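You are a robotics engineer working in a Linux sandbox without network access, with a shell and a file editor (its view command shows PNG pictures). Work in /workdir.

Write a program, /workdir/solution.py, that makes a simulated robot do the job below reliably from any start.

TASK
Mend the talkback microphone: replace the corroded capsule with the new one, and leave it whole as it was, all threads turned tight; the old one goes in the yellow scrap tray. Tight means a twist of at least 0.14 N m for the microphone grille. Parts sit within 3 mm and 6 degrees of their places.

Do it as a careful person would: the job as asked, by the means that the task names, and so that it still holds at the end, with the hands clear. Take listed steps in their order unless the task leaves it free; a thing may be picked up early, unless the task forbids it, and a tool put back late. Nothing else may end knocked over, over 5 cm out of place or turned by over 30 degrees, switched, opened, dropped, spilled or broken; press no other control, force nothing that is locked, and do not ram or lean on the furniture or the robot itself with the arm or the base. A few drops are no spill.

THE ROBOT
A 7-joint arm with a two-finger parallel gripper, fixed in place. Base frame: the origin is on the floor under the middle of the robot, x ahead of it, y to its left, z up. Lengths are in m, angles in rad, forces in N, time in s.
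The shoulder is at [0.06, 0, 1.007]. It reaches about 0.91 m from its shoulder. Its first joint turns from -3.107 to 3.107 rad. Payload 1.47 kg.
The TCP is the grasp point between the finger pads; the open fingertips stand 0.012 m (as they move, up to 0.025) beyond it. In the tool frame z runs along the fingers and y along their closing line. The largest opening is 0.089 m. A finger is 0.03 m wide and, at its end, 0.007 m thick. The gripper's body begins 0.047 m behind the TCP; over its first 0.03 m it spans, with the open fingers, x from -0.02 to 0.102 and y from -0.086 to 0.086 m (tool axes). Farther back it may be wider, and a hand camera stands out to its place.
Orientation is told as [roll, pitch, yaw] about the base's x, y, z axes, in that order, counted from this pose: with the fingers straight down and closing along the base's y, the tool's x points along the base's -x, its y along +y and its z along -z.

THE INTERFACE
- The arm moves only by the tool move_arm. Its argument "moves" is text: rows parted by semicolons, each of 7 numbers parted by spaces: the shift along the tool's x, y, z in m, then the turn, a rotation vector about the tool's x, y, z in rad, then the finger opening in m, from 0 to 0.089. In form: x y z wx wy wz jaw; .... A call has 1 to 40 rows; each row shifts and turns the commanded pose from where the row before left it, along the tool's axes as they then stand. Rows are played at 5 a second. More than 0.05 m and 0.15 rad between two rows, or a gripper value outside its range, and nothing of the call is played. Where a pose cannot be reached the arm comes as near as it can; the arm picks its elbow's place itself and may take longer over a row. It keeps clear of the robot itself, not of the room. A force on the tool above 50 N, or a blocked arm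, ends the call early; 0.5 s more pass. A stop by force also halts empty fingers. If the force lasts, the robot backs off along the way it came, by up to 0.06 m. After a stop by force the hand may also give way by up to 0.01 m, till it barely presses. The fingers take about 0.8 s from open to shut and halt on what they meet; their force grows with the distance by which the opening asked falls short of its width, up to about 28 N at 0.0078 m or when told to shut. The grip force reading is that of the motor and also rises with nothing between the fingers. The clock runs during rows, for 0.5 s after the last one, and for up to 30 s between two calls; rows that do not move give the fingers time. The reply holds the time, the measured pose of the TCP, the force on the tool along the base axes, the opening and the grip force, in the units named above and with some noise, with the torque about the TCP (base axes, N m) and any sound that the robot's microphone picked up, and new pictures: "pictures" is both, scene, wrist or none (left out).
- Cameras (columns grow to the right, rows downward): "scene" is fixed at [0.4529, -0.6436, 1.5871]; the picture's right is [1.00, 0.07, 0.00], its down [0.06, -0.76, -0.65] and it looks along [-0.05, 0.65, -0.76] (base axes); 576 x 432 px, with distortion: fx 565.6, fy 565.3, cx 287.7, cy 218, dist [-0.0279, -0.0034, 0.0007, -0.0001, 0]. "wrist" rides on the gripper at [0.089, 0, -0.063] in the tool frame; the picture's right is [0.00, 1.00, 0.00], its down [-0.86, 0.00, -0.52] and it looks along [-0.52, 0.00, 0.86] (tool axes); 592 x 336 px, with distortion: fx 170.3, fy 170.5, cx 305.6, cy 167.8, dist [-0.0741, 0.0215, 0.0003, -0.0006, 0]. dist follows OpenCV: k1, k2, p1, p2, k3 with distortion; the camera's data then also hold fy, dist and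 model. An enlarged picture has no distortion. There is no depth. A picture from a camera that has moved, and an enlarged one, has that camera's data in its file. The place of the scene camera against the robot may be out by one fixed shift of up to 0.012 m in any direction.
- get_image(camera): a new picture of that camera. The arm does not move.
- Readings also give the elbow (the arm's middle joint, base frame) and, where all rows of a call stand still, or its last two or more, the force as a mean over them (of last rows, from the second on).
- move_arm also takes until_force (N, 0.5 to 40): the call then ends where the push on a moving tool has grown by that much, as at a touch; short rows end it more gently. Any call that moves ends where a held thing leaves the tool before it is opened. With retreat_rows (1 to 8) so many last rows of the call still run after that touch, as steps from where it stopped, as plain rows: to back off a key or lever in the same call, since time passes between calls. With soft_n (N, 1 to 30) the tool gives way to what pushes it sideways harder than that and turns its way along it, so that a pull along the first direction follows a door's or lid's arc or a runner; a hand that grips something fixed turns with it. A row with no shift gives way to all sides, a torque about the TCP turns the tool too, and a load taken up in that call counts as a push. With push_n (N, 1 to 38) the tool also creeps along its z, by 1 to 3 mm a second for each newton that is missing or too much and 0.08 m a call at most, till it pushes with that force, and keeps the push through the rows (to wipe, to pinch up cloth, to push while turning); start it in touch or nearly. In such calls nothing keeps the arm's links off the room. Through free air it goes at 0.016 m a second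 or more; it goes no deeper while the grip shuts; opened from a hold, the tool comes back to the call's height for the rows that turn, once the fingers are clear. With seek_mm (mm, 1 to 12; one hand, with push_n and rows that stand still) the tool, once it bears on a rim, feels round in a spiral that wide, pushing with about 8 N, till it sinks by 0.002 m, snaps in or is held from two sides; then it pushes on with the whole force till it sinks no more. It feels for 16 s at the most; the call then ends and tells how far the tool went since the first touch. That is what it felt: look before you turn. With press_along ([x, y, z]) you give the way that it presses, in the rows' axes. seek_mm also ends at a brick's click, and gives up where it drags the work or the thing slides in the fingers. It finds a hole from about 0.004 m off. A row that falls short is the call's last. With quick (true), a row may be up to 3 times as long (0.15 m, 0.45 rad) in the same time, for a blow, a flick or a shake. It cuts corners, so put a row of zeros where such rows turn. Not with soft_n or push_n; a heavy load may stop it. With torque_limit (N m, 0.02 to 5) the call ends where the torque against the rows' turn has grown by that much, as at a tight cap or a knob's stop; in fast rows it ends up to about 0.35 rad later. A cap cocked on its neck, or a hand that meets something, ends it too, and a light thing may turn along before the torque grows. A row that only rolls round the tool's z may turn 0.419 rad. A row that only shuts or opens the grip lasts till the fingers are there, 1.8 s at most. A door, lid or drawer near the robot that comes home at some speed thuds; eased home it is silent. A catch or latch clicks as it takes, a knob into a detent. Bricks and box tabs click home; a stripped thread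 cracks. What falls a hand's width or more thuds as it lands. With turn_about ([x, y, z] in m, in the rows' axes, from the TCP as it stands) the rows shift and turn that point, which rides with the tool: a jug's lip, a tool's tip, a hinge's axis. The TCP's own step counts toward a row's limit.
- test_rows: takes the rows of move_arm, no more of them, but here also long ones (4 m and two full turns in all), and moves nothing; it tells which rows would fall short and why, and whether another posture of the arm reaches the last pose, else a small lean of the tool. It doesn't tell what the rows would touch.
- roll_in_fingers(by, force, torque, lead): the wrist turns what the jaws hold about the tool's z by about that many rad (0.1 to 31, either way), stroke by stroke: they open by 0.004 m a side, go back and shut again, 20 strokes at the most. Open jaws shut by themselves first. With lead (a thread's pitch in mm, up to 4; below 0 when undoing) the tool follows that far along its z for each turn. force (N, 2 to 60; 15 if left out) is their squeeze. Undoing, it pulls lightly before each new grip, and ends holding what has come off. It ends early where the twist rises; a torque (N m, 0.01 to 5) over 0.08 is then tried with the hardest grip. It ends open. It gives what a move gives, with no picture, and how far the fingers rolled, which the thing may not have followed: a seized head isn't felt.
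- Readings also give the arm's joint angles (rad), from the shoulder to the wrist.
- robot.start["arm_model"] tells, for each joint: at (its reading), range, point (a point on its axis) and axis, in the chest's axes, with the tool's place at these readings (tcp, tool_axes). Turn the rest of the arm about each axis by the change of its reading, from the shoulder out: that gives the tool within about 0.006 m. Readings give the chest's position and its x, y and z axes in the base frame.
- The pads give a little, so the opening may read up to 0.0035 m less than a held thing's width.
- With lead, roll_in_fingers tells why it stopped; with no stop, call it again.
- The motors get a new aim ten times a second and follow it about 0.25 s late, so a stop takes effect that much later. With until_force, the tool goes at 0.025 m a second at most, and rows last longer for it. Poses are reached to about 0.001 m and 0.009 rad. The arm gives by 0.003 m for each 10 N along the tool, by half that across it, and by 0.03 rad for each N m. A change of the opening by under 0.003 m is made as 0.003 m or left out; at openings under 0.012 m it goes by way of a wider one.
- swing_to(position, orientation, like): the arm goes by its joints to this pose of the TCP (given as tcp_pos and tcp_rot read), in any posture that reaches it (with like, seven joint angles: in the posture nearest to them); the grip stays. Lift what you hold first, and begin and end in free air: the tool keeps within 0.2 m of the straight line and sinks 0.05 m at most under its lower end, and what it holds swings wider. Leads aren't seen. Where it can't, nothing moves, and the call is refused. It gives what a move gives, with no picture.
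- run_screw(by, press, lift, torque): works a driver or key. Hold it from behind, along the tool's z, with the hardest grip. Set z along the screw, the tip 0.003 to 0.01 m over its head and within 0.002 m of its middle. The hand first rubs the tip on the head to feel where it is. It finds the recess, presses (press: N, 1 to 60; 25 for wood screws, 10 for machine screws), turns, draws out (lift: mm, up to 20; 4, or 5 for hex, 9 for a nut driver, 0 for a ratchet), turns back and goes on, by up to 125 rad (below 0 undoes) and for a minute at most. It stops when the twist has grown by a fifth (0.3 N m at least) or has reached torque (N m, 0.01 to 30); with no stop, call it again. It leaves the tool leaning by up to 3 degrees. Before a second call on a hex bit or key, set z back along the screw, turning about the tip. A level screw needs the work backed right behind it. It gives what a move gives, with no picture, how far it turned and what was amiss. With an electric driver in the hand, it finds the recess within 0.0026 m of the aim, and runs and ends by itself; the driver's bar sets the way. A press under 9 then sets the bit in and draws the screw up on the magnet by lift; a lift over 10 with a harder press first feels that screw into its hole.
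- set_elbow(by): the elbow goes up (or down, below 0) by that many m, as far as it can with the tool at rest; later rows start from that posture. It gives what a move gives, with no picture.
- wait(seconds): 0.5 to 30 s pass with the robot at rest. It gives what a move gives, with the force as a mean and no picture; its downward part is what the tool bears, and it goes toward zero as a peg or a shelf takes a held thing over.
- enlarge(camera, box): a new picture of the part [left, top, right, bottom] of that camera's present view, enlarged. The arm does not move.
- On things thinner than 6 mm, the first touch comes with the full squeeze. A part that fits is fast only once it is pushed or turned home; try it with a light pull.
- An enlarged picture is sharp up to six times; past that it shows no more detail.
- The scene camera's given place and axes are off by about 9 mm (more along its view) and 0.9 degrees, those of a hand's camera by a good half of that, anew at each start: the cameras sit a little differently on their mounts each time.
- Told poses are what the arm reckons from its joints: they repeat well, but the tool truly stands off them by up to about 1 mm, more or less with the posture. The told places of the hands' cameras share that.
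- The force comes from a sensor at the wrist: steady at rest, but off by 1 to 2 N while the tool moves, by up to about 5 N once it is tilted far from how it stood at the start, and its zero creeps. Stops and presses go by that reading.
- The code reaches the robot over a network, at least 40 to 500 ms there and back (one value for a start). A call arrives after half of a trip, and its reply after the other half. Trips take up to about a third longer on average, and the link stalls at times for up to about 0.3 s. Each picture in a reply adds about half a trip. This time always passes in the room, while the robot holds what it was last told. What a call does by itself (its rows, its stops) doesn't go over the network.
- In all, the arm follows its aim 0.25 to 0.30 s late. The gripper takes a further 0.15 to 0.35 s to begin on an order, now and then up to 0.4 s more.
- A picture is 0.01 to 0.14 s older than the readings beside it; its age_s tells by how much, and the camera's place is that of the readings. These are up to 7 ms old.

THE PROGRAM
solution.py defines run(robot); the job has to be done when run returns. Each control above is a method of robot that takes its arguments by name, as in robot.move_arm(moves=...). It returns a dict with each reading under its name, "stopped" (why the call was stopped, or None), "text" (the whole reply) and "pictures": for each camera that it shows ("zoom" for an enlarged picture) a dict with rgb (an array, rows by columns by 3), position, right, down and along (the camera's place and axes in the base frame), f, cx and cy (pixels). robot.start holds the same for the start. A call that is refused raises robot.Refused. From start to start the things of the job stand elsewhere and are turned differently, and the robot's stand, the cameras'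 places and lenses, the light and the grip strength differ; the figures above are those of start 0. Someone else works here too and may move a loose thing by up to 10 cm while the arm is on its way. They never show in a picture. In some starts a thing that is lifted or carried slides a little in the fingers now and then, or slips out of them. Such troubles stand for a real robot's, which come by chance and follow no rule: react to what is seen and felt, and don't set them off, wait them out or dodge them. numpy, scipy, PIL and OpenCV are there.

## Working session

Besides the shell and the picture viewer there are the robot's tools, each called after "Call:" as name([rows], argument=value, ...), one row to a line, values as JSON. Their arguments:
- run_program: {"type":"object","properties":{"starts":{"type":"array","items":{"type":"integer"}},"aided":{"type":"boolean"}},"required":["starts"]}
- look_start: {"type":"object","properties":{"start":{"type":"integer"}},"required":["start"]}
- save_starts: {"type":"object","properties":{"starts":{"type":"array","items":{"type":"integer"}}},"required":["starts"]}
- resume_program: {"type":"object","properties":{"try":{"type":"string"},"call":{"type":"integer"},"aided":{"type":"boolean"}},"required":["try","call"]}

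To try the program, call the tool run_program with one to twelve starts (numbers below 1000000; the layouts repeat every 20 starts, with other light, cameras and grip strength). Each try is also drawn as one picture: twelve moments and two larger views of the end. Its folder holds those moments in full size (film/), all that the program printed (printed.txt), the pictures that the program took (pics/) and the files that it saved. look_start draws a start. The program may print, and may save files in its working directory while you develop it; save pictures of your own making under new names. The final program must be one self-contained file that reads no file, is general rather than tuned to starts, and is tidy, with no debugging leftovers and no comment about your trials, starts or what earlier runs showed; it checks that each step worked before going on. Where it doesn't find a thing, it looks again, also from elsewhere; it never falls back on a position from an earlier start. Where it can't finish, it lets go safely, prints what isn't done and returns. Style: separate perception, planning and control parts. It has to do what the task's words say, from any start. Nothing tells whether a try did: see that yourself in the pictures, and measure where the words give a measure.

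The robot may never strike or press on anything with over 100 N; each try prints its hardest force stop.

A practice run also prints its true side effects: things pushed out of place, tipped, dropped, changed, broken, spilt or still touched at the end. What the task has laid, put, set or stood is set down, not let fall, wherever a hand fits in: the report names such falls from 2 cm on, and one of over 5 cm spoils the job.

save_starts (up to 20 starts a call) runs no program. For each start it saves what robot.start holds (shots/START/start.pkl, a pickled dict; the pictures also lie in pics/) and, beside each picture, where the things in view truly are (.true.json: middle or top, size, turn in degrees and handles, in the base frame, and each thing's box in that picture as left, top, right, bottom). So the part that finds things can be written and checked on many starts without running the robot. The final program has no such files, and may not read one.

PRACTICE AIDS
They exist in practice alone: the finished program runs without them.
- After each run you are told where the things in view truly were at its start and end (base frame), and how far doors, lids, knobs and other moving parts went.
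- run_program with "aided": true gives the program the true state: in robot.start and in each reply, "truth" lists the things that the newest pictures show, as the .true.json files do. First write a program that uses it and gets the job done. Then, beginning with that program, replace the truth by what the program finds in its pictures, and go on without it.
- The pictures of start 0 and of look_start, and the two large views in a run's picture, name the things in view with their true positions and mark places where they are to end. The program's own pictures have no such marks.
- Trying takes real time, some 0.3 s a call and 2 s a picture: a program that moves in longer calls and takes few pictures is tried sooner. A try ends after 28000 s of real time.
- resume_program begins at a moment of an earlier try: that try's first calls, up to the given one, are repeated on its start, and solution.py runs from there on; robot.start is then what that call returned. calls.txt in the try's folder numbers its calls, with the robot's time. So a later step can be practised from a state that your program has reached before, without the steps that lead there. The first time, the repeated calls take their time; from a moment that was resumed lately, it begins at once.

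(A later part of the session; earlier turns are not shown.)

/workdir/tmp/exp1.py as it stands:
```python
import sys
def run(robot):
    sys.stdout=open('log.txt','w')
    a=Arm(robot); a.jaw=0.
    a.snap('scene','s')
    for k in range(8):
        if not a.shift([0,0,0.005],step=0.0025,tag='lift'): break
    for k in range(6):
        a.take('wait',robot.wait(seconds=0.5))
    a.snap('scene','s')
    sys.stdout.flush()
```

```bash
cd /workdir && cat dev/p3_plan.py dev/p4_control.py
```

```text
# ---------------------------------------------------------------------------------------------
# Planning
# ---------------------------------------------------------------------------------------------

ARM_ROOT = np.array([0.06, 0.0, 1.007])
FINGERS_DOWN = np.diag([-1.0, 1.0, -1.0])
PITCHES = (0.0, 0.35, -0.35, 0.7, 1.0)
TIP_GAP = 0.0035


def hand(point, yaw, pitch=0.0):
    """A pose of the tool. A pitch above zero raises the camera."""
    return Pose(np.array(point, float), turn(UP * yaw) @ turn(Y * pitch) @ FINGERS_DOWN)


def attitude(tool):
    """The yaw and the pitch of the tool."""
    return wrap(bearing(tool.axes[:, 1]) - np.pi / 2), np.arcsin(tool.axes[2, 0])


def yaw_for(point, wrist):
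    """The yaw over a point at which the last joint stands at about the angle `wrist`."""
    return bearing(point - ARM_ROOT) + np.pi - wrist


def in_reach(tool):
    arm = tool.point - 0.247 * tool.axis - ARM_ROOT
    along = arm @ tool.axis
    return np.hypot(along, np.linalg.norm(arm - along * tool.axis) - 0.076) < 0.641


def drawn_in(tool):
    """The pose, brought toward the robot as far as it takes to reach it."""
    while not in_reach(tool) and level_distance(tool.point, ARM_ROOT) > 0.2:
        tool = tool.shifted(-0.002 * heading(bearing(tool.point - ARM_ROOT)))
    return tool


def descent(tool, height):
    """The way down to a pose from a height: upright, or along the edge of the arm's reach."""
    rise = max(height - tool.point[2], 0.0)
    return [drawn_in(tool.shifted(UP * z)) for z in np.linspace(rise, 0, int(np.ceil(rise / 0.02)) + 1)]


def crossover(start, wrist, goal):
    """The way between two poses in free air, turning the way round that the last joint has room for."""
    (yaw, pitch), (goal_yaw, goal_pitch) = attitude(start), attitude(goal)
    swing = wrap(bearing(goal.point - ARM_ROOT) - bearing(start.point - ARM_ROOT))
    spin = min(wrap(goal_yaw - yaw) + 2 * np.pi * np.arange(-1, 2), key=lambda spin: abs(wrist + swing - spin))
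    count = int(max(np.linalg.norm(goal.point - start.point) / 0.025, (abs(spin) + abs(goal_pitch - pitch)) / 0.13)) + 1
    return [drawn_in(hand(start.point + share * (goal.point - start.point), yaw + share * spin,
                          pitch + share * (goal_pitch - pitch))) for share in np.arange(1, count + 1) / count]


def hand_points(opening):
    """Points on the outside of the fingers, knuckles, body, camera and wrist, in the tool's frame."""
    pad, tip = opening / 2, fingertip(opening)
    blocks = [((-0.015, 0.015), (pad, pad + 0.007), (tip, tip - 0.014)),
              ((-0.015, 0, 0.015), (pad + 0.016,), (tip - 0.02, -0.02)),
              ((-0.018, 0.018), (pad + 0.02, pad + 0.042), (-0.04, -0.07)),
              ((-0.035, 0, 0.035), (0, 0.03, 0.06), (-0.07, -0.11)),
              ((0.04, 0.07, 0.102), (0, 0.025), (-0.047, -0.08, -0.12)),
              ((-0.06,), (0, 0.03), (-0.08, -0.12)),
              ((-0.05, 0, 0.05), (0, 0.05), (-0.16, -0.2, -0.25, -0.3))]
    return np.array([(x, side * y, z) for xs, ys, zs in blocks for x in xs for y in ys for z in zs for side in (-1, 1)])


class Room:
    """How far it is, layer by layer, to whatever stands on the bench."""

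    def __init__(self, chart, things):
        self.chart = chart
        heights = chart.heights(things)
        self.gaps = np.stack([self.distances(heights < layer * chart.LAYER + 0.005) for layer in range(chart.LAYERS + 1)])
        self.elbow_room = self.distances(chart.bare & (heights == 0))

    def distances(self, free):
        return cv2.distanceTransform(free.astype(np.uint8), cv2.DIST_L2, 5) * self.chart.CELL

    def clearance(self, points):
        layer = np.clip((points[..., 2] - self.chart.centre[2] - 0.006) / self.chart.LAYER, 0, self.chart.LAYERS)
        return self.gaps[(layer.astype(int), *self.chart.index(points))]

    def best(self, options, opening, height):
        """Of tool poses with their costs, the cheapest once cramped ways down are charged for."""
        points = hand_points(opening)

        def price(option):
            gaps = np.minimum(self.clearance(np.array([pose.place(points) for pose in descent(option[1], height)])), 0.04)
            return option[0] + 30 * (0.04 - gaps.min()) + 100 * (0.04 - gaps.mean()) + 10 * (gaps.min() < 0.008)

        options = [option for option in options if in_reach(option[1].shifted(0.025 * UP))]
        return min(options, key=price)[1] if options else None

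    def parking_places(self, microphone, count=4):
        """Roomy places on bare bench in easy reach, near the microphone but clear of it."""
        cells = self.chart.cells
        apart, reach = level_distance(cells, microphone), level_distance(cells, ARM_ROOT)
        merit = np.minimum(self.elbow_room, 0.08) - 0.15 * apart
        merit[(apart < 0.13) | (reach > 0.62) | (reach < 0.3) | (self.elbow_room < 0.035)] = -np.inf
        places = []
        while len(places) < count and np.isfinite(merit.max()):
            places.append(cells[np.unravel_index(merit.argmax(), merit.shape)])
            merit[level_distance(cells, places[-1]) < 0.05] = -np.inf
        return places


def easy_yaws(point):
    """Yaws over a point with their costs, which grow toward the ends of the last joint's range."""
    return [(0.02 * wrist ** 2, yaw_for(point, wrist)) for wrist in np.linspace(-2.4, 2.4, 17)]


def viewpoint(point, microphone, side):
    """The tool over a point, with the camera to one side, so that the microphone is out of the way."""
    across = bearing(point - microphone) + side * np.pi / 2
    return drawn_in(hand(point, min(easy_yaws(point), key=lambda option: option[0] - np.cos(option[1] - across))[1]))


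def righting(grip):
    """The pitch that stands a held thing most nearly upright, and the lean that is left."""
    wanted = np.arctan2(grip.axis[0], -grip.axis[2])
    pitch = np.clip(wanted, min(PITCHES), max(PITCHES))
    return pitch, abs(wanted - pitch)


def grasps(part, to_stand):
    """Deep grasps across a part that rests on the bench, with their costs. If it is to stand
    afterwards, those are cheap from which it can be stood upright."""
    floor = part.hull[:, 2].min()
    on_end = abs(part.pose.axis[2]) > 0.9
    yaws = easy_yaws(part.middle) if on_end else [
        (3.0 * (abs(wrap(yaw_for(part.middle, yaw))) > 2.6), yaw) for yaw in bearing(part.pose.axis) + np.array([0, np.pi])]
    pad = grid(0.021, 0.003)[:, [0, 2, 1]]
    pad = pad[np.abs(pad).max(1) < 0.016] + (0, 0, fingertip(part.width) - 0.015)
    for cost, yaw in yaws:
        for pitch in PITCHES:
            tool = hand((0, 0, 0), yaw, pitch)
            tool = tool.shifted(UP * (floor + TIP_GAP - tool.place(pad)[:, 2].min()))
            low = tool.place(pad)[tool.place(pad)[:, 2] < part.middle[2] + 0.004]
            tool = tool.shifted(at_height(part.middle - low.mean(0), 0))
            lean = righting(tool.inverse().carry(part.pose))[1]
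            yield cost + 2 * (pitch != 0) + abs(pitch) + 20 * to_stand * max(lean - 0.3, 0), tool


def set_downs(part, grip, place, pitches):
    """Tool poses, with their costs, at which a held part or else the fingers just touch a place."""
    for cost, yaw in easy_yaws(place):
        for pitch in pitches:
            tool = hand((0, 0, 0), yaw, pitch)
            held = tool.carry(grip)
            lowest = min(held.place(part.solid.hull)[:, 2].min(), tool.place(hand_points(part.width))[:, 2].min())
            yield cost + 3 * abs(pitch - pitches[0]), tool.shifted(place - at_height(part.solid.middle(held), lowest))


def lookouts(chart, centre, count):
    """Places over bare bench from which to look for a thing, spreading out from a centre."""
    cells = chart.cells[chart.bare & (level_distance(chart.cells, ARM_ROOT) < 0.62)
                        & (level_distance(chart.cells, ARM_ROOT) > 0.3)]
    places = []
    while len(places) < count and len(cells):
        places.append(cells[level_distance(cells, centre).argmin()])
        cells = cells[level_distance(cells, places[-1]) > 0.16]
    return places


# ---------------------------------------------------------------------------------------------
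# Control
# ---------------------------------------------------------------------------------------------

WIDEST = 0.089
STILL = (0.0,) * 6


class Setback(Exception):
    """A step did not work out; it may on another try."""


def require(condition, trouble):
    if not condition:
        raise Setback(trouble)


class Arm:
    """Moves the arm and the fingers, and keeps the newest readings."""

    def __init__(self, robot):
        self.robot = robot
        self.jaw = min(robot.start["opening"], WIDEST)
        self.sounds = ""
        self.dropped = False
        self._read(robot.start)

    def _read(self, reply):
        self.tool = Pose(np.array(reply["tcp_pos"], float),
                         Rotation.from_euler("xyz", reply["tcp_rot"]).as_matrix() @ FINGERS_DOWN)
        self.lift = reply.get("mean force", reply["wrist_force"])[2]
        self.twist = reply["wrist_torque"][2]
        self.opening, self.squeeze = reply["opening"], reply["grasp_force"]
        self.wrist = reply["joint angles"][6]
        self.stop = reply["stopped"]
        self.sounds += "".join(line for line in reply["text"].splitlines() if line.startswith("heard"))

    def play(self, rows, **options):
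        """Plays rows of shifts and turns, and tells whether they ran to their end."""
        for first in range(0, len(rows), 40):
            moves = "; ".join(" ".join(f"{value:.6f}" for value in (*row, self.jaw)) for row in rows[first:first + 40])
            self._read(self.robot.move_arm(moves=moves, **options))
            if self.stop:
                if "left the tool" in self.stop:
                    self.dropped = True
                    raise Setback("the part slipped out of the fingers")
                return False
        return True

    def rows_along(self, path, step):
        rows, last = [], self.tool
        for pose in path:
            change = last.inverse().carry(pose)
            spin = Rotation.from_matrix(change.axes).as_rotvec()
            count = int(max(np.linalg.norm(change.point) / step, np.linalg.norm(spin) / 0.14)) + 1
            rows += [(*change.point / count @ turn(spin * i / count), *spin / count) for i in range(count)]
            last = pose
        return rows

    def follow(self, path, step):
        require(self.play(self.rows_along(path, step)), f"the arm was stopped ({self.stop})")
        miss = self.tool.inverse().carry(path[-1])
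        require(np.linalg.norm(miss.point) < 0.012 and miss.lean < 0.1, "the arm fell short")

    def rise(self, height):
        if self.tool.point[2] < height - 0.005:
            self.follow(descent(self.tool, height)[-2::-1], 0.021)

    def travel(self, goal, height):
        """Goes up to the height, across, and down to the goal."""
        self.rise(height)
        down = descent(goal, height)
        self.follow(crossover(self.tool, self.wrist, down[0]), 0.04)
        if len(down) > 1:
            self.follow(down[1:], 0.011)

    def settle(self, goal):
        """Takes up a nearby pose exactly; the arm needs a short run-up for that."""
        for _ in range(3):
            self.follow([goal.shifted(0.004 * UP), goal], 0.006)
            if level_distance(self.tool.point, goal.point) < 0.0003:
                break

    def lower(self, goal, force):
        """Goes down to a pose, and tells whether it touched something on the way."""
        for _ in range(3):
            before = self.tool.point[2]
            if self.play(self.rows_along(descent(goal, before)[1:] or [goal], 0.0045), until_force=force):
                return False
            if before - self.tool.point[2] < 0.001:
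                break
        return True

    def nudge(self, rise=0.0, roll=0.0):
        """A small move up and about the tool's axis, then a rest to take the force."""
        self.play([(0, 0, -rise, 0, 0, roll)] + [STILL] * 3)

    def roll(self, angle, step, **options):
        """Turns about the tool's axis, clockwise from above, and tells whether it got all the way."""
        count = int(abs(angle) / step) + 1
        return self.play([(0, 0, 0, 0, 0, angle / count)] * count, **options)

    def press(self, force, **options):
        self.play([STILL] * 8, push_n=force, **options)

    def set_jaw(self, opening, **options):
        self.jaw = min(opening, WIDEST)
        self.play([STILL] * 2, **options)


class Eyes:
    """Takes pictures with the two cameras."""

    def __init__(self, robot, arm):
        self.robot, self.arm = robot, arm
        self.wrist, self.room = Camera(), Camera()
        pictures = robot.start["pictures"]
        self.first = [View(pictures["scene"], self.room), self._from_wrist(pictures["wrist"])]
        self.finder = self.first[1]
        self.seat = arm.tool.inverse().carry(self.finder.told)

    def _from_wrist(self, picture):
        view = View(picture, self.wrist)
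        view.hide_fingers(self.arm.tool, self.arm.opening)
        return view

    def scene(self):
        return View(self.robot.get_image(camera="scene")["pictures"]["scene"], self.room)

    def wide(self):
        return self._from_wrist(self.robot.get_image(camera="wrist")["pictures"]["wrist"])

    def close_up(self, points, margin):
        """An enlarged picture from the wrist of some points and a margin round them."""
        eye = self.arm.tool.carry(self.seat).carry(self.wrist.mount)
        pixels = self.finder.project(points, eye)
        low, high = pixels.min(0), pixels.max(0)
        half = (high - low) / 2 + margin * self.finder.focal / np.linalg.norm(points.mean(0) - eye.point)
        half = np.clip(half, 28, self.finder.size / 2 - 1)
        middle = np.clip((low + high) / 2, half, self.finder.size - 1 - half)
        box = [int(value) for value in (*middle - half, *middle + half)]
        return self._from_wrist(self.robot.enlarge(camera="wrist", box=box)["pictures"]["zoom"])
```

```bash
cd /workdir && cat dev/p5_job.py; cat dev/debug_tail.py; cat build.sh lg.sh
```

```text
# ---------------------------------------------------------------------------------------------
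# The job
# ---------------------------------------------------------------------------------------------

TRIES = 6
HEADROOM = 0.045
STROKE = 2.65
TIGHT = 0.21


class Handler:
    """Finds, picks up and sets down the things on the bench."""

    def __init__(self, robot):
        self.arm = Arm(robot)
        self.eyes = Eyes(robot, self.arm)
        self.microphone = Thing("microphone", WHOLE)
        self.tray = Thing("scrap tray", TRAY, (0.5, 1, 1),
                          [Pose(np.zeros(3), turn(UP * yaw)) for yaw in np.arange(12) * np.pi / 12])
        self.grille = Part("grille", GRILLE, SHOULDER, WITH_LINER.height)
        self.liner = Part("liner", LINER, DECK, WITH_NEW.height, soft=True)
        self.old = Part("corroded capsule", OLD, DECK, BARE.height, (2, 0.7, 0.7))
        self.new = Part("new capsule", NEW, DECK, BARE.height, (3, 0.7, 0.7))
        self.chart = self.held = self.grip = None
        self.bench = None
        self.height = self.arm.tool.point[2]

    def others(self, thing):
        """What else is known to be on the bench."""
        things = (self.microphone, self.tray, self.grille, self.liner, self.old, self.new)
        return [other for other in things if other.pose is not None and other not in (thing, self.held)]

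    def masked(self, view):
        """Hides the held part, which may have slid down a little."""
        if self.held:
            hull = self.arm.tool.carry(self.grip).place(self.held.solid.hull)
            view.hide([hull, hull - 0.004 * UP], 0.002)
        return view

    def inspect(self, thing, guess, play):
        """Takes a close look at a guess. If the thing is there, notes its pose."""
        view = self.masked(self.eyes.close_up(guess.place(thing.solid.hull), play + 0.008))
        score, pose = recognise(thing, view, at_height(thing.solid.middle(guess), self.bench), play)
        if score > 0.45:
            thing.pose = pose
        return score > 0.45

    def visit(self, thing, guess, side):
        over = at_height(thing.solid.middle(guess), self.height)
        self.arm.travel(viewpoint(over, self.microphone.pose.point, side), self.height)
        return self.inspect(thing, guess, 0.025)

    def guesses(self, thing, views, poses):
        """Where wide views suggest the thing to be, apart from what is known to stand there."""
        found = [guess for view in views
                 for guess in candidates(thing, view, self.chart.centre, self.chart.HALF, poses, 30 if thing.lying else 8)]
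        taken = [other for other in self.others(thing) if other not in (self.tray, self.microphone)]
        return [(score, pose) for score, pose in sorted(found, key=lambda guess: -guess[0])
                if score > 0.25 and level_distance(pose.point, ARM_ROOT) < 0.82
                and all(level_distance(thing.solid.middle(pose), other.middle) > other.solid.radius for other in taken)]

    def find(self, thing):
        """Looks for a thing where it was last seen, and then from more and more places."""
        centre = self.microphone.pose.point if thing.pose is None else thing.middle
        if thing.pose is not None and self.visit(thing, thing.pose, 1):
            return
        stations = [(place, wrist) for place in lookouts(self.chart, centre, 5) for wrist in (-1.6, 1.6)]
        tried = []
        for number, (place, wrist) in enumerate(stations):
            self.arm.travel(hand(at_height(place, self.height), yaw_for(place, wrist)), self.height)
            views = [self.masked(self.eyes.wide())] + [self.eyes.scene() for _ in range(number % 4 == 1)]
            for _, guess in self.guesses(thing, views, thing.standing + thing.lying)[:2]:
                visits = sum(level_distance(guess.point, point) < 0.025 for point in tried)
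                tried.append(guess.point)
                if visits < 2 and self.visit(thing, guess, (-1) ** (visits + 1)):
                    return
        raise Setback(f"the {thing.name} is not to be found")

    def take_stock(self, view, skip):
        """Follows up the neighbours that are no longer where they were. Tells whether there were any."""
        moved = False
        for thing in self.others(skip):
            if (thing not in (self.microphone, self.old) and level_distance(thing.middle, view.eye.point) < 0.3
                    and view.shows(view.project(thing.hull)).all()):
                place = at_height(thing.middle, self.bench)
                here = sweep(thing, view, [thing.pose.shifted(-place)], place, 0.01)[0]
                score, pose = (candidates(thing, view, place, 0.13, thing.standing) or [(0.0, None)])[0]
                if score > max(0.5, here + 0.25):
                    thing.pose, moved = pose, True
        return moved

    def plan(self, thing, options, opening):
        tool = Room(self.chart, self.others(thing)).best(list(options), opening, self.height)
        require(tool is not None, f"there is no way to get at the {thing.name} or its place")
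        return tool

    def close_on(self, part, **options):
        """Takes a firm grip on a hard part, and the lightest that bears on a soft one."""
        if part.soft:
            for jaw in part.width - np.array([0.0018, 0.0023, 0.0028, 0.0035]):
                if self.arm.jaw < part.width + 0.003:
                    self.arm.set_jaw(part.width + 0.006)
                self.arm.set_jaw(jaw, **options)
                if self.arm.squeeze > 0.6:
                    break
        else:
            self.arm.set_jaw(part.width - 0.012, **options)
        require(self.bears_on(part), f"the fingers did not close on the {part.name}")

    def bears_on(self, part):
        return abs(self.arm.opening - part.width + 0.001) < 0.005

    def hold(self, part, pose):
        """Notes that the part, which stood at this pose, is now in the middle of the fingers, and lifts it."""
        grip = self.arm.tool.inverse().carry(pose)
        self.held, self.grip = part, grip.shifted(-Y * part.solid.middle(grip)[1])
        self.arm.rise(self.height)
        self.check_hold()

    def check_hold(self):
        if not self.bears_on(self.held):
            self.arm.dropped = True
            raise Setback(f"the {self.held.name} is no longer in the fingers")

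    def pick(self, part, to_stand):
        """Picks a part off the bench, looking again on the way down in case it is moved."""
        opening = part.width + 0.024
        self.arm.set_jaw(opening)
        self.find(part)
        self.take_stock(self.eyes.wide(), part)
        tool = self.plan(part, grasps(part, to_stand), opening)
        self.arm.travel(drawn_in(tool.shifted(UP * (part.solid.height + 0.02))), self.height)
        for last in (False, True):
            before = part.middle
            require(self.inspect(part, part.pose, 0.01) and level_distance(part.middle, before) < (0.004 if last else 0.008),
                    f"the {part.name} is not where it was")
            if not last:
                tool = tool.shifted(at_height(part.middle - before, 0))
                require(not self.arm.lower(tool, 4), f"the hand touched something near the {part.name}")
        self.close_on(part)
        self.hold(part, part.pose)

    def set_down(self, tool):
        """Lowers the held part until it bears, and only then lets go. Tells whether it did."""
        part = self.held
        self.check_hold()
        if not self.arm.lower(tool.shifted(-0.007 * UP), 2) or self.arm.tool.point[2] > tool.point[2] + 0.028:
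            self.arm.rise(self.height)
            return False
        part.pose = tool.shifted(at_height(self.arm.tool.point - tool.point, 0)).carry(self.grip)
        self.arm.set_jaw(part.width + 0.012)
        self.held = None
        self.arm.rise(self.height)
        return True

    def park(self):
        """Stands the held part on a free place of the bench."""
        part = self.held
        for _ in range(TRIES):
            places = Room(self.chart, self.others(part)).parking_places(self.microphone.pose.point)
            tool = self.plan(part, ((cost + 0.05 * rank, tool) for rank, place in enumerate(places) for cost, tool
                                    in set_downs(part, self.grip, place, [righting(self.grip)[0]])), part.width + 0.012)
            place = at_height(part.solid.middle(tool.carry(self.grip)), self.bench)
            self.arm.travel(descent(tool, self.height)[0], self.height)
            view = self.masked(self.eyes.wide())
            if self.take_stock(view, part):
                continue
            if is_bare(view, place, 0.035):
                self.arm.follow(descent(tool.shifted(0.035 * UP), self.height), 0.011)
                if self.set_down(tool):
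                    return
            self.chart.doubt(place)
        raise Setback(f"there is no free place for the {part.name}")

    def fetch(self, part):
        """Takes a part so that it hangs upright; if need be it is first stood up, or stood nearer."""
        for _ in range(4):
            self.pick(part, True)
            if self.grip.axis[2] < -0.99:
                return
            self.park()
        raise Setback(f"the {part.name} will not stand upright")

    def clear_hand(self):
        """Gets the hand empty and up: a carried part is set down, anything else is let go."""
        if self.held and (self.arm.dropped or not self.bears_on(self.held)):
            self.held.pose = upright(at_height(self.arm.tool.point, self.bench))
            self.held = None
        self.arm.dropped = False
        if self.held:
            self.park()
        elif self.arm.squeeze > 0.5:
            self.arm.set_jaw(self.arm.opening + 0.012)
        self.arm.rise(self.height)


class Mender(Handler):
    """Works on the microphone. `crown` is the felt height of its top, None when that may have changed."""

    def __init__(self, robot):
        super().__init__(robot)
        self.crown = None
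        self.untouched = {self.grille, self.liner, self.old}

    def hover(self, point, wrist):
        self.arm.travel(hand(at_height(point, self.height), yaw_for(point, wrist)), self.height)

    def sight_microphone(self):
        """A rough place of the microphone's foot, from two directions."""
        views, self.eyes.first = self.eyes.first, []
        lines, start = [], bearing(self.arm.tool.point - ARM_ROOT)
        for number, swing in enumerate((0, -0.5, -0.5, 0.5, 0.5, -1.0, -1.0, 1.0, 1.0, 0)):
            for view in views:
                score, pose = spot_microphone(self.microphone, view)
                lines += [(score, view.eye.point, pose.point)] if score > 0.5 else []
            foot = pinpoint(lines)
            if foot is not None:
                return foot
            self.hover(ARM_ROOT + 0.4 * heading(start + swing), 1.6 * (-1) ** number)
            views = [self.eyes.wide(), self.eyes.scene()]
        raise Setback("the microphone is not to be seen")

    def touch_top(self, point, lowest):
        """Lowers the shut fingers onto the microphone, and gives the height at which their tips bear."""
        self.arm.set_jaw(0)
        tool = Pose(at_height(point, lowest + fingertip(0)), hand(point, attitude(self.arm.tool)[0]).axes)
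        require(self.arm.lower(tool, 2), "the fingers did not meet the microphone")
        return self.arm.tool.point[2] - fingertip(0) + 0.0005

    def survey(self):
        """Finds the microphone, takes the bench's level from its top, and checks the wrist camera's
        mount against it from four sides. The same views give the chart and the other things."""
        self.arm.set_jaw(WIDEST)
        foot = self.sight_microphone()
        self.height = foot[2] + WHOLE.height + 0.09
        views = []
        for wrist in (1.6, -1.6):
            self.hover(foot, wrist)
            views.append(self.eyes.wide())
        self.eyes.wrist.wood = wood_around(views, foot)
        guesses = [sweep(self.microphone, view, self.microphone.standing, foot, 0.07) for view in views]
        require(min(score for score, _ in guesses) > 0.45, "the microphone is not where it seemed to be")
        foot = crossing([(view.eye.point, pose.point) for view, (_, pose) in zip(views, guesses)])
        self.bench = self.touch_top(foot, foot[2] + WHOLE.height - 0.06) - WHOLE.height
        self.crown, self.height = WHOLE.height, self.bench + WHOLE.height + HEADROOM
        pose = upright(at_height(foot, self.bench))
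        self.arm.rise(self.height)
        self.arm.set_jaw(WIDEST)
        close = []
        for wrist in (-2.35, -0.8, 0.8, 2.35):
            self.hover(foot, wrist)
            views.append(self.eyes.wide())
            close.append(self.eyes.close_up(pose.place(WHOLE.hull), 0.015))
        scene = self.eyes.scene()
        self.eyes.wrist.wood, self.eyes.room.wood = wood_around(views, pose.point), wood_around([scene], pose.point)
        self.eyes.wrist.mount = upright((0, 0, 0))
        for reach in (0.012, 0.005):
            fit = align(WHOLE, pose, close, [0.01, 0.01, 0, 0, 0, 0], reach=reach, mount_slack=[0.005] * 3 + [0.01] * 3)
            pose = fit.pose
        require(fit.match > 0.45 and level_distance(pose.point, foot) < 0.01, "the microphone could not be made out")
        self.microphone.pose, self.chart = pose, Chart(pose.point)
        for view in views:
            view.hide(pose.place(WHOLE.hull[WHOLE.hull[:, 2] > 0.03]), 0.003)
            self.chart.add(view)
        self.chart.forget(self.microphone)
        for thing in (self.tray, self.new):
            guesses = self.guesses(thing, views, thing.standing)
            thing.pose = guesses[0][1] if guesses else None
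            if not guesses or guesses[0][0] < 0.55:
                self.find(thing)
            self.chart.forget(thing)

    def face_microphone(self, wrist):
        """Hovers over the microphone and finds its axis, whatever part is uppermost."""
        for _ in range(4):
            pose = self.microphone.pose
            self.hover(pose.point, wrist)
            view = self.masked(self.eyes.close_up(pose.place(WHOLE.hull[WHOLE.hull[:, 2] > 0.09]), 0.008))
            fit = max((align(solid, pose, [view], [0.003, 0.003, 0, 0, 0, 0])
                       for solid in (WHOLE, WITH_LINER, WITH_OLD, WITH_NEW, BARE)), key=lambda fit: fit.match)
            if fit.match > 0.4:
                self.microphone.pose = fit.pose
                if level_distance(fit.pose.point, pose.point) < 0.002:
                    return fit.pose.point
            else:
                bare = Thing("microphone", BARE)
                score, pose = sweep(bare, self.masked(self.eyes.wide()), bare.standing, pose.point, 0.13)
                if score > 0.4:
                    self.microphone.pose = pose
                wrist = np.clip(wrist - 0.8 * np.sign(wrist + 1e-6), -STROKE, STROKE)
        raise Setback("the microphone could not be made out")

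    def feel_crown(self):
        if self.crown is None:
< truncated lines 297-299 >
...     self.crown = self.touch_top(foot, self.bench + DECK - 0.003) - self.bench
            self.arm.rise(self.height)
        return self.crown

    def is_on(self, part):
        return self.feel_crown() > part.below + 0.004

    def grip_height(self, part, top):
        """The TCP's height for a deep grip on a part whose top stands so high on the microphone."""
        return self.bench + top - part.solid.height + TIP_GAP + fingertip(part.width)

    def regrip(self, wrist, height):
        """Lets go of the grille, turns the hand back and grips again. Gives the twist that an empty hand reads."""
        self.arm.set_jaw(self.grille.width + 0.014)
        self.arm.roll(wrist - self.arm.wrist, 0.4)
        self.arm.settle(hand(at_height(self.arm.tool.point, height), attitude(self.arm.tool)[0]))
        idle = self.arm.twist
        self.close_on(self.grille, soft_n=1)
        return idle

    def unscrew(self):
        """Turns the grille, stroke by stroke, until it follows a light pull."""
        for _ in range(9):
            self.arm.roll(-STROKE - self.arm.wrist, 0.14, soft_n=2)
            height = self.arm.tool.point[2]
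            self.arm.nudge(rise=0.004)
            if self.arm.tool.point[2] > height + 0.0015:
                return
            self.arm.nudge(rise=-0.004)
            self.regrip(STROKE, height)
        raise Setback("the grille does not come off its thread")

    def unplug(self):
        """Pulls a capsule off its peg, twisting it rather than lifting the microphone."""
        height, idle = self.arm.tool.point[2], self.arm.lift
        for step in range(18):
            if idle - self.arm.lift < 13 + 0.4 * step:
                self.arm.nudge(rise=0.002)
            else:
                self.arm.nudge(roll=0.12 * (-1) ** step)
            if self.arm.tool.point[2] > height + 0.003:
                self.arm.nudge()
                if idle - self.arm.lift < 8:
                    return
                break
        self.arm.nudge(rise=height - self.arm.tool.point[2] - 0.0005 * (idle - self.arm.lift))
        raise Setback("the capsule does not come off its peg")

    def take_off(self, part):
        """Takes the uppermost part off the microphone; it ends in the hand."""
        top = min(self.feel_crown(), part.top + 0.03)
        if part in self.untouched and abs(top - part.top) < 0.002:
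            part.top = top
            self.new.top = self.old.top
        self.untouched.discard(part)
        self.arm.set_jaw(part.width + 0.02)
        foot = self.face_microphone(STROKE - 0.2 if part is self.grille else 0.0)
        tool = hand(at_height(foot, self.grip_height(part, top)), attitude(self.arm.tool)[0])
        self.crown = None
        require(not self.arm.lower(tool, 4), f"the hand touched something near the {part.name}")
        self.close_on(part, soft_n=1)
        if part is self.grille:
            self.unscrew()
        elif not part.soft:
            self.unplug()
        self.hold(part, upright(self.arm.tool.point - UP * (TIP_GAP + fingertip(part.width))))

    def strip(self, part):
        """Takes a part off the microphone and stands it on the bench."""
        if self.is_on(part):
            self.take_off(part)
            self.park()
            require(not self.is_on(part), f"the {part.name} is still on the microphone")

    def in_tray(self):
        return self.old.pose is not None and (np.abs(self.tray.pose.local(self.old.middle)[:2]) < (0.042, 0.037)).all()

    def discard(self):
        """Sets the held capsule down in the tray."""
        for _ in range(4):
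            self.find(self.tray)
            seen = self.tray.pose.point
            places = seen + TRAY_FLOOR * UP + grid(0.012, 0.012)
            tool = self.plan(self.old, ((cost + 20 * level_distance(place, seen), tool) for place in places
                                        for cost, tool in set_downs(self.old, self.grip, place, PITCHES[:4])), self.old.width + 0.012)
            self.arm.travel(drawn_in(tool.shifted(0.06 * UP)), self.height)
            if (self.inspect(self.tray, self.tray.pose, 0.015) and level_distance(self.tray.pose.point, seen) < 0.01
                    and self.set_down(tool)):
                return self.find(self.tray)
        raise Setback("the corroded capsule could not be set down in the tray")

    def remove_capsule(self):
        if self.is_on(self.old):
            self.take_off(self.old)
            self.discard()
            require(not self.is_on(self.old), "the corroded capsule is still on the microphone")

    def scrap(self):
        """Sees to it that the corroded capsule is in the tray."""
        if not self.in_tray():
            self.find(self.tray)
            self.find(self.old)
        if not self.in_tray():
            self.pick(self.old, False)
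            self.discard()
            require(self.in_tray(), "the corroded capsule is not in the tray")

    def offer(self, part, wrist, proud):
        """Lowers the held part onto the microphone's axis until it bears, no more than `proud` above its
        seat. Where it catches higher up, it is tried a little to each side. Gives how proud it stands."""
        foot = self.face_microphone(wrist)
        self.check_hold()
        tool = hand((0, 0, 0), attitude(self.arm.tool)[0])
        seated = tool.shifted(foot + UP * part.top - tool.carry(self.grip).place(UP * part.solid.height))
        self.crown = None
        start = self.height - 0.004
        for offset in [(0, 0, 0), (1, 0, 0), (-1, 0, 0), (0, 1, 0), (0, -1, 0), (2, 0, 0), (-2, 0, 0)]:
            aim = seated.shifted(0.0012 * seated.axes @ offset)
            self.arm.settle(Pose(at_height(aim.point, start), aim.axes))
            self.arm.lower(aim.shifted(-0.002 * UP), 1.5 if part.soft else 2)
            left = self.arm.tool.point[2] - seated.point[2]
            if left < proud:
                return left
            start = self.arm.tool.point[2] + 0.004
            self.arm.nudge(rise=0.006)
        raise Setback(f"the {part.name} does not go onto the microphone")

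    def let_go(self):
        """Leaves the held part on the microphone."""
        self.arm.set_jaw(self.held.width + 0.014)
        self.held.pose, self.held = None, None
        self.arm.rise(self.height)

    def plug_in(self):
        """Starts the new capsule on its peg, then presses on its top until it snaps home."""
        self.arm.sounds = ""
        if self.offer(self.new, 0.0, 0.01) > 0.004:
            self.arm.press(12, seek_mm=3)
        self.arm.press(15, soft_n=2)
        self.let_go()
        require(self.feel_crown() < self.new.top + 0.004, "the new capsule is not on its peg")
        self.touch_top(self.microphone.pose.point, self.bench + self.new.top - 0.005)
        self.crown, idle = None, self.arm.lift
        for force in (20, 26, 32, 38):
            self.arm.press(force, soft_n=2)
            if "snap" in self.arm.sounds:
                break
        for _ in range(6):
            if "snap" not in self.arm.sounds and self.arm.lift - idle < 43:
                self.arm.nudge(rise=-0.0015)
        self.arm.rise(self.height)
        return 0.002 if "snap" in self.arm.sounds else 0.0006

    def slip_on(self):
        self.offer(self.liner, 0.0, 0.024)
        self.let_go()
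        return 0.002

    def screw_on(self):
        """Runs the grille down its thread, then tightens it in small steps."""
        self.offer(self.grille, 0.2 - STROKE, 0.022)
        self.grille.pose = self.held = None
        height = self.grip_height(self.grille, self.grille.top + 0.003)
        idle, strokes, slack = self.arm.twist, 0, 8
        while strokes < 9:
            if self.arm.wrist > STROKE - 0.3:
                idle = self.regrip(-STROKE, height)
            if slack >= 8:
                strokes += 1
                if not self.arm.roll(STROKE - self.arm.wrist, 0.14, push_n=4, soft_n=2, torque_limit=0.1):
                    slack = 0
                continue
            self.arm.nudge(roll=0.05)
            if self.arm.twist - idle >= TIGHT:
                print(f"The grille is tight at {self.arm.twist - idle:.2f} N m.")
                self.arm.set_jaw(self.grille.width + 0.02)
                self.arm.rise(self.height)
                return 0.002
            slack += 1 if self.arm.twist - idle < 0.08 else 0.25
        raise Setback("the grille does not tighten")

    def mount(self, part, fix):
        """Puts a part on the microphone, after taking off what an earlier try left there, and feels that it is seated."""
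        self.strip(part)
        if part.pose is None:
            part.pose = upright(self.microphone.pose.point)
        self.fetch(part)
        tolerance = fix()
        require(-0.003 < self.feel_crown() - part.top < tolerance, f"the {part.name} is not seated")

    def attempt(self, step, *details):
        """Tries a step until it works, and tells whether it did."""
        for _ in range(TRIES):
            try:
                self.clear_hand()
                step(*details)
                return True
            except (Setback, self.arm.robot.Refused) as trouble:
                print(f"Setback: {trouble}.")
                self.crown = None
        return False

    def withdraw(self):
        self.arm.set_jaw(WIDEST)
        self.arm.rise(self.height + 0.06)


def run(robot):
    mender = Mender(robot)
    steps = [("find the microphone, the tray and the new capsule", mender.survey),
             ("unscrew the grille", mender.strip, mender.grille),
             ("lift off the liner", mender.strip, mender.liner),
             ("pull the corroded capsule", mender.remove_capsule),
             ("put the corroded capsule in the scrap tray", mender.scrap),
             ("press the new capsule home", mender.mount, mender.new, mender.plug_in),
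             ("put the liner back", mender.mount, mender.liner, mender.slip_on),
             ("screw the grille tight", mender.mount, mender.grille, mender.screw_on)]
    undone = []
    for number, (name, step, *details) in enumerate(steps):
        if mender.attempt(step, *details):
            print(f"Done: {name}.")
        elif step == mender.scrap:
            undone.append(name)
        else:
            undone += [later[0] for later in steps[number:]]
            break
    if not mender.attempt(mender.withdraw):
        undone.append("get the hand clear")
    print("Not done: " + "; ".join(undone) + "." if undone else "The microphone is mended.")


# ---- development only ----
import sys as _sys, pickle as _pickle, time as _time
_run = run
_KEYS={'talkback microphone':'mic','microphone grille':'gri','foam liner':'foam','new capsule':'new','corroded capsule':'old','yellow scrap tray':'tray'}
class _Spy:
    def __init__(s, robot): s.r=robot; s.start=robot.start; s.Refused=robot.Refused; s.n=0; s.T={}; s.last=robot.start; s.pics=0
    def __getattr__(s, name):
        def call(**kw):
            o=getattr(s.r,name)(**kw); s.n+=1
            f=_sys._getframe(1); chain=[]
            while f and f.f_code.co_name not in ('run','attempt'):
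                if f.f_code.co_name not in ('play','<listcomp>'): chain.append(f.f_code.co_name)
                f=f.f_back
            t=''
            for x in o.get('truth') or []:
                k=_KEYS.get(x['name'])
                if k and not (k=='tray' and 'top' not in x):
                    v=(x.get('centre',x.get('top')),x['yaw'],x.get('tilt',0))
                    if s.T.get(k)!=v: t+=' |%s %s y%d t%d'%(k,*v)
                    s.T[k]=v
            tag='.'.join(chain[::-1][-4:])
            if name=='move_arm':
                s.last=o
                ex=[l[:70] for l in o['text'].split('\n') if not l.startswith(('time_s','tcp_','wrist_','mean force','opening','grasp_','joint','elbow','chest','truth'))]
                print('#%d t%.0f %s p%s r%s F%s Tz%.2f o%.4f g%.1f j%.2f'%(s.n,o['time_s'],tag,o['tcp_pos'],np.round(o['tcp_rot'],2).tolist(),np.round(o.get('mean force',o['wrist_force']),1).tolist(),o['wrist_torque'][2],o['opening'],o['grasp_force'],o['joint angles'][6]),ex or '',t)
            else:
                pic=dict(list(o['pictures'].values())[0]); s.pics+=1
                _pickle.dump(dict(pic=pic,tcp=s.last['tcp_pos'],rot=s.last['tcp_rot'],opening=s.last['opening'],truth=o.get('truth'),tag=tag),open('%03d_%s.pkl'%(s.n,chain[1] if len(chain)>1 else 'x'),'wb'))
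                print('#%d %s %s'%(s.n,tag,kw.get('box','')),t)
            return o
        return call
def _trace(name,show):
    f=globals()[name]
    def g(*a,**k):
        r=f(*a,**k); who=_sys._getframe(1).f_code.co_name
        if who=='<genexpr>': who=_sys._getframe(2).f_code.co_name
        if who in ('inspect','face_microphone','survey','take_stock','park','sight_microphone'): print('   ',name,who,show(a,r))
        return r
    globals()[name]=g
_trace('align',lambda a,r:'h%.0f m%.2f n%d %s lean %.2f'%(a[0].height*1000,r.match,r.edges,r.pose.point.round(4),r.pose.lean))
_trace('sweep',lambda a,r:'%s n%d %.2f %s'%(a[0].name,len(a[2]),r[0],r[1].point.round(4)))
_trace('recognise',lambda a,r:'%s %.2f %s lean %.2f yaw %.2f'%(a[0].name,r[0],a[0].solid.middle(r[1]).round(4),r[1].lean,bearing(r[1].axis)))
_trace('is_bare',lambda a,r:r); _trace('crossing',lambda a,r:r.round(4)); _trace('pinpoint',lambda a,r:r)
_trace('spot_microphone',lambda a,r:round(r[0],2))
def _method(cls,name,show):
    f=getattr(cls,name)
    def g(*a,**k):
        r=f(*a,**k); print('   ',name,show(a,r)); return r
    setattr(cls,name,g)
_method(Handler,'guesses',lambda a,r:(a[1].name,[(round(s,2),p.point[:2].round(3).tolist(),round(p.lean,1)) for s,p in r[:6]]))
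_method(Handler,'plan',lambda a,r:(a[1].name,r.point.round(4),np.round(attitude(r),2),'gap %.3f'%Room(a[0].chart,a[0].others(a[1])).clearance(np.array([p.place(hand_points(a[3])) for p in descent(r,a[0].height)])).min()))
_method(Mender,'touch_top',lambda a,r:'%.4f over bench %.4f'%(r,r-(a[0].bench or 0)))
_method(Mender,'offer',lambda a,r:'%s left %.4f grip %s'%(a[1].name,r,a[0].grip.point.round(4)))
def run(robot):
    out=_sys.stdout; _sys.stdout=open('log.txt','w',buffering=1); t0=_time.process_time()
    spy=_Spy(robot)
    try: _run(spy)
    except BaseException:
        import traceback; traceback.print_exc(file=_sys.stdout); out.write(traceback.format_exc()[-600:])
    _sys.stdout=out
    L=[l for l in open('log.txt') if l.startswith(('Setback','Not done','The '))]
    print(''.join(L[:10]+L[10:][-1:]),'calls',spy.n,'pics',spy.pics,'t',spy.last['time_s'],'cpu %.0f'%(_time.process_time()-t0))
#!/bin/bash
cd /workdir
cat dev/p[0-9]_*.py > solution.py
for x in "$@"; do cat dev/$x.py >> solution.py; done
python -m py_compile solution.py && wc -l solution.py
#!/bin/bash
# lg.sh run from to [width]
sed -n "${2:-1},${3:-9999}p" runs/$1/log.txt | sed -e 's/stopped in row/SIR/; s/the force on the tool changed by as much as was ask[a-z;]* *[a-z]*/touch/; s/, /,/g; s/face_microphone/face/; s/take_off/off/' | cut -c1-${4:-175}
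```

```bash
cd /workdir && sed -n 294,303p dev/p5_job.py; cat dev/exp1.py | head -60; ls runs | tail -8; ls runs/017_start200 | head -20
```

```text
    def feel_crown(self):
        if self.crown is None:
            self.arm.set_jaw(0.06)
            foot = self.face_microphone(np.clip(self.arm.wrist, -2.4, 2.4))
            self.crown = self.touch_top(foot, self.bench + DECK - 0.003) - self.bench
            self.arm.rise(self.height)
        return self.crown

    def is_on(self, part):

def run(robot):
    arm=Arm(robot); np.set_printoptions(precision=2,suppress=True,linewidth=200)
    P=arm.tool.point*[1,1,0]+[0.1,-0.1,1.15]
    arm.travel(hand(P,yaw_for(P,0)),1.15); P[2]=1.09; arm.travel(hand(P,yaw_for(P,0)),1.15)
    def up(d,n=1): return [(0,0,-d/n,0,0,0)]*n
    def trial(name,f,n=8):
        out=[]
        for i in range(n): f(i); out.append(arm.tool.point-P)
        out=np.array(out)*1000; print(name,'x',out[:,0],'y',out[:,1],'z',out[:,2])
    trial('A 4mm',lambda i:arm.play(up(0.004)+up(-0.004)))
    trial('B 12mm guarded',lambda i:(arm.play(up(0.012)),arm.play(up(-0.012,3),until_force=3)))
    trial('C 12mm',lambda i:arm.play(up(0.012)+[STILL]+up(-0.012,3)))
    trial('D 8mm 1row',lambda i:arm.play(up(0.008)+[STILL]+up(-0.008)))
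    trial('E step x .3',lambda i:arm.play([(0.0003,0,-0.008,0,0,0),STILL]+up(-0.008)))
    g=hand(P,yaw_for(P,0))
    trial('F rebase',lambda i:arm.follow([g.shifted(0.004*UP),g],0.006))
    trial('G rebase8',lambda i:arm.follow([g.shifted(0.008*UP),g.shifted(0.008*UP),g],0.009))
    trial('H shift only',lambda i:arm.play([(*arm.tool.local(P+0.008*UP),0,0,0),STILL]+up(-0.008)))
    trial('I down 3mm',lambda i:arm.play(up(-0.003),until_force=3))
    trial('J down 1.5mm',lambda i:arm.play(up(-0.0015),until_force=3))
016_start172
016_start174
016_start176
016_start179
017_start200
017_start201
017_start216
018_start200
003_survey.pkl
005_survey.pkl
012_survey.pkl
013_survey.pkl
015_survey.pkl
016_survey.pkl
018_survey.pkl
019_survey.pkl
021_survey.pkl
022_survey.pkl
023_survey.pkl
026_face_microphone.pkl
060_park.pkl
068_face_microphone.pkl
076_face_microphone.pkl
081_park.pkl
089_face_microphone.pkl
097_face_microphone.pkl
107_inspect.pkl
110_inspect.pkl
```

```bash
cd /workdir && grep -n "offer\|Setback\|Done" runs/017_start200/log.txt | head -40; grep -n "pick\b" runs/017_start200/log.txt | head -20 | cut -c1-220
```

```text
35:Done: find the microphone, the tray and the new capsule.
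99:Done: unscrew the grille.
135:Done: lift off the liner.
181:Done: pull the corroded capsule.
183:Done: put the corroded capsule in the scrap tray.
200:#137 g.offer.face_microphone.close_up [263, 123, 337, 212] 
206:#138 t321 g.offer.settle.follow p[0.4516, -0.2239, 1.066] r[0.0, -0.01, 2.62] F[-0.2, 0.0, -0.4] Tz0.00 o0.0248 g28.4 j0.01   |new [0.452, -0.223, 1.053] y-17 t1
207:#139 t322 g.offer.settle.follow p[0.4519, -0.2246, 1.0658] r[0.0, 0.0, 2.62] F[-0.2, 0.1, -0.1] Tz0.01 o0.0248 g28.2 j0.01   |new [0.452, -0.224, 1.053] y-17 t0
208:#140 t323 g.offer.settle.follow p[0.4519, -0.2238, 1.0662] r[-0.01, -0.0, 2.62] F[0.2, 0.1, -0.2] Tz0.00 o0.0248 g27.8 j0.01   |new [0.452, -0.223, 1.053] y-17 t0
209:#141 t328 plug_in.g.offer.lower p[0.4514, -0.2243, 1.0092] r[0.0, -0.0, 2.62] F[-0.6, 0.5, 0.6] Tz0.01 o0.0248 g27.7 j0.02 ['stopped in row 16: the force on the tool changed by as much as was ask']  |new [0.451, -0.223, 0.996] y-17 t1
210:#142 t329 plug_in.g.offer.lower p[0.4513, -0.2243, 1.0091] r[0.0, -0.0, 2.62] F[-0.4, 0.4, 0.2] Tz0.01 o0.0248 g28.3 j0.02 ['stopped in row 2: the force on the tool changed by as much as was aske'] 
211:    offer new capsule left 0.0058 grip [-0.0009  0.0001  0.0283]
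238:Setback: the arm fell short.
283:Setback: the capsule does not come off its peg.
328:Setback: the capsule does not come off its peg.
373:Setback: the capsule does not come off its peg.
418:Setback: the capsule does not come off its peg.
464:Setback: the capsule does not come off its peg.
184:#125 t293 mount.fetch.pick.set_jaw p[0.4508, -0.2236, 1.0704] r[-0.0, 0.0, 1.77] F[0.1, -0.0, 0.0] Tz0.00 o0.0480 g0.0 j0.88  
188:#128 mount.fetch.pick.wide  
190:#129 t301 fetch.pick.travel.follow p[0.5524, -0.3104, 1.0703] r[0.0, 0.0, 2.58] F[-0.1, -0.1, 0.1] Tz0.00 o0.0480 g0.1 j-0.04  
191:#130 t306 fetch.pick.travel.follow p[0.5521, -0.3113, 0.9273] r[0.0, 0.0, 2.58] F[0.5, 0.2, -0.1] Tz0.00 o0.0480 g0.1 j-0.05  
192:#131 fetch.pick.inspect.close_up [265, 138, 336, 222] 
194:#132 t310 mount.fetch.pick.lower p[0.5524, -0.3113, 0.8776] r[-0.0, -0.0, 2.57] F[0.2, 0.0, 0.2] Tz0.00 o0.0480 g0.0 j-0.05  
195:#133 fetch.pick.inspect.close_up [249, 165, 348, 285] 
197:#134 t313 fetch.pick.close_on.set_jaw p[0.5526, -0.3115, 0.8783] r[-0.0, -0.0, 2.57] F[0.2, -0.0, 0.1] Tz0.00 o0.0248 g28.4 j-0.05   |new [0.553, -0.31, 0.865] y-20 t0
198:#135 t316 pick.hold.rise.follow p[0.5531, -0.3108, 1.0693] r[-0.0, -0.0, 2.57] F[0.4, -0.1, -0.3] Tz0.01 o0.0248 g27.5 j-0.03   |new [0.553, -0.31, 1.056] y-20 t0
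```

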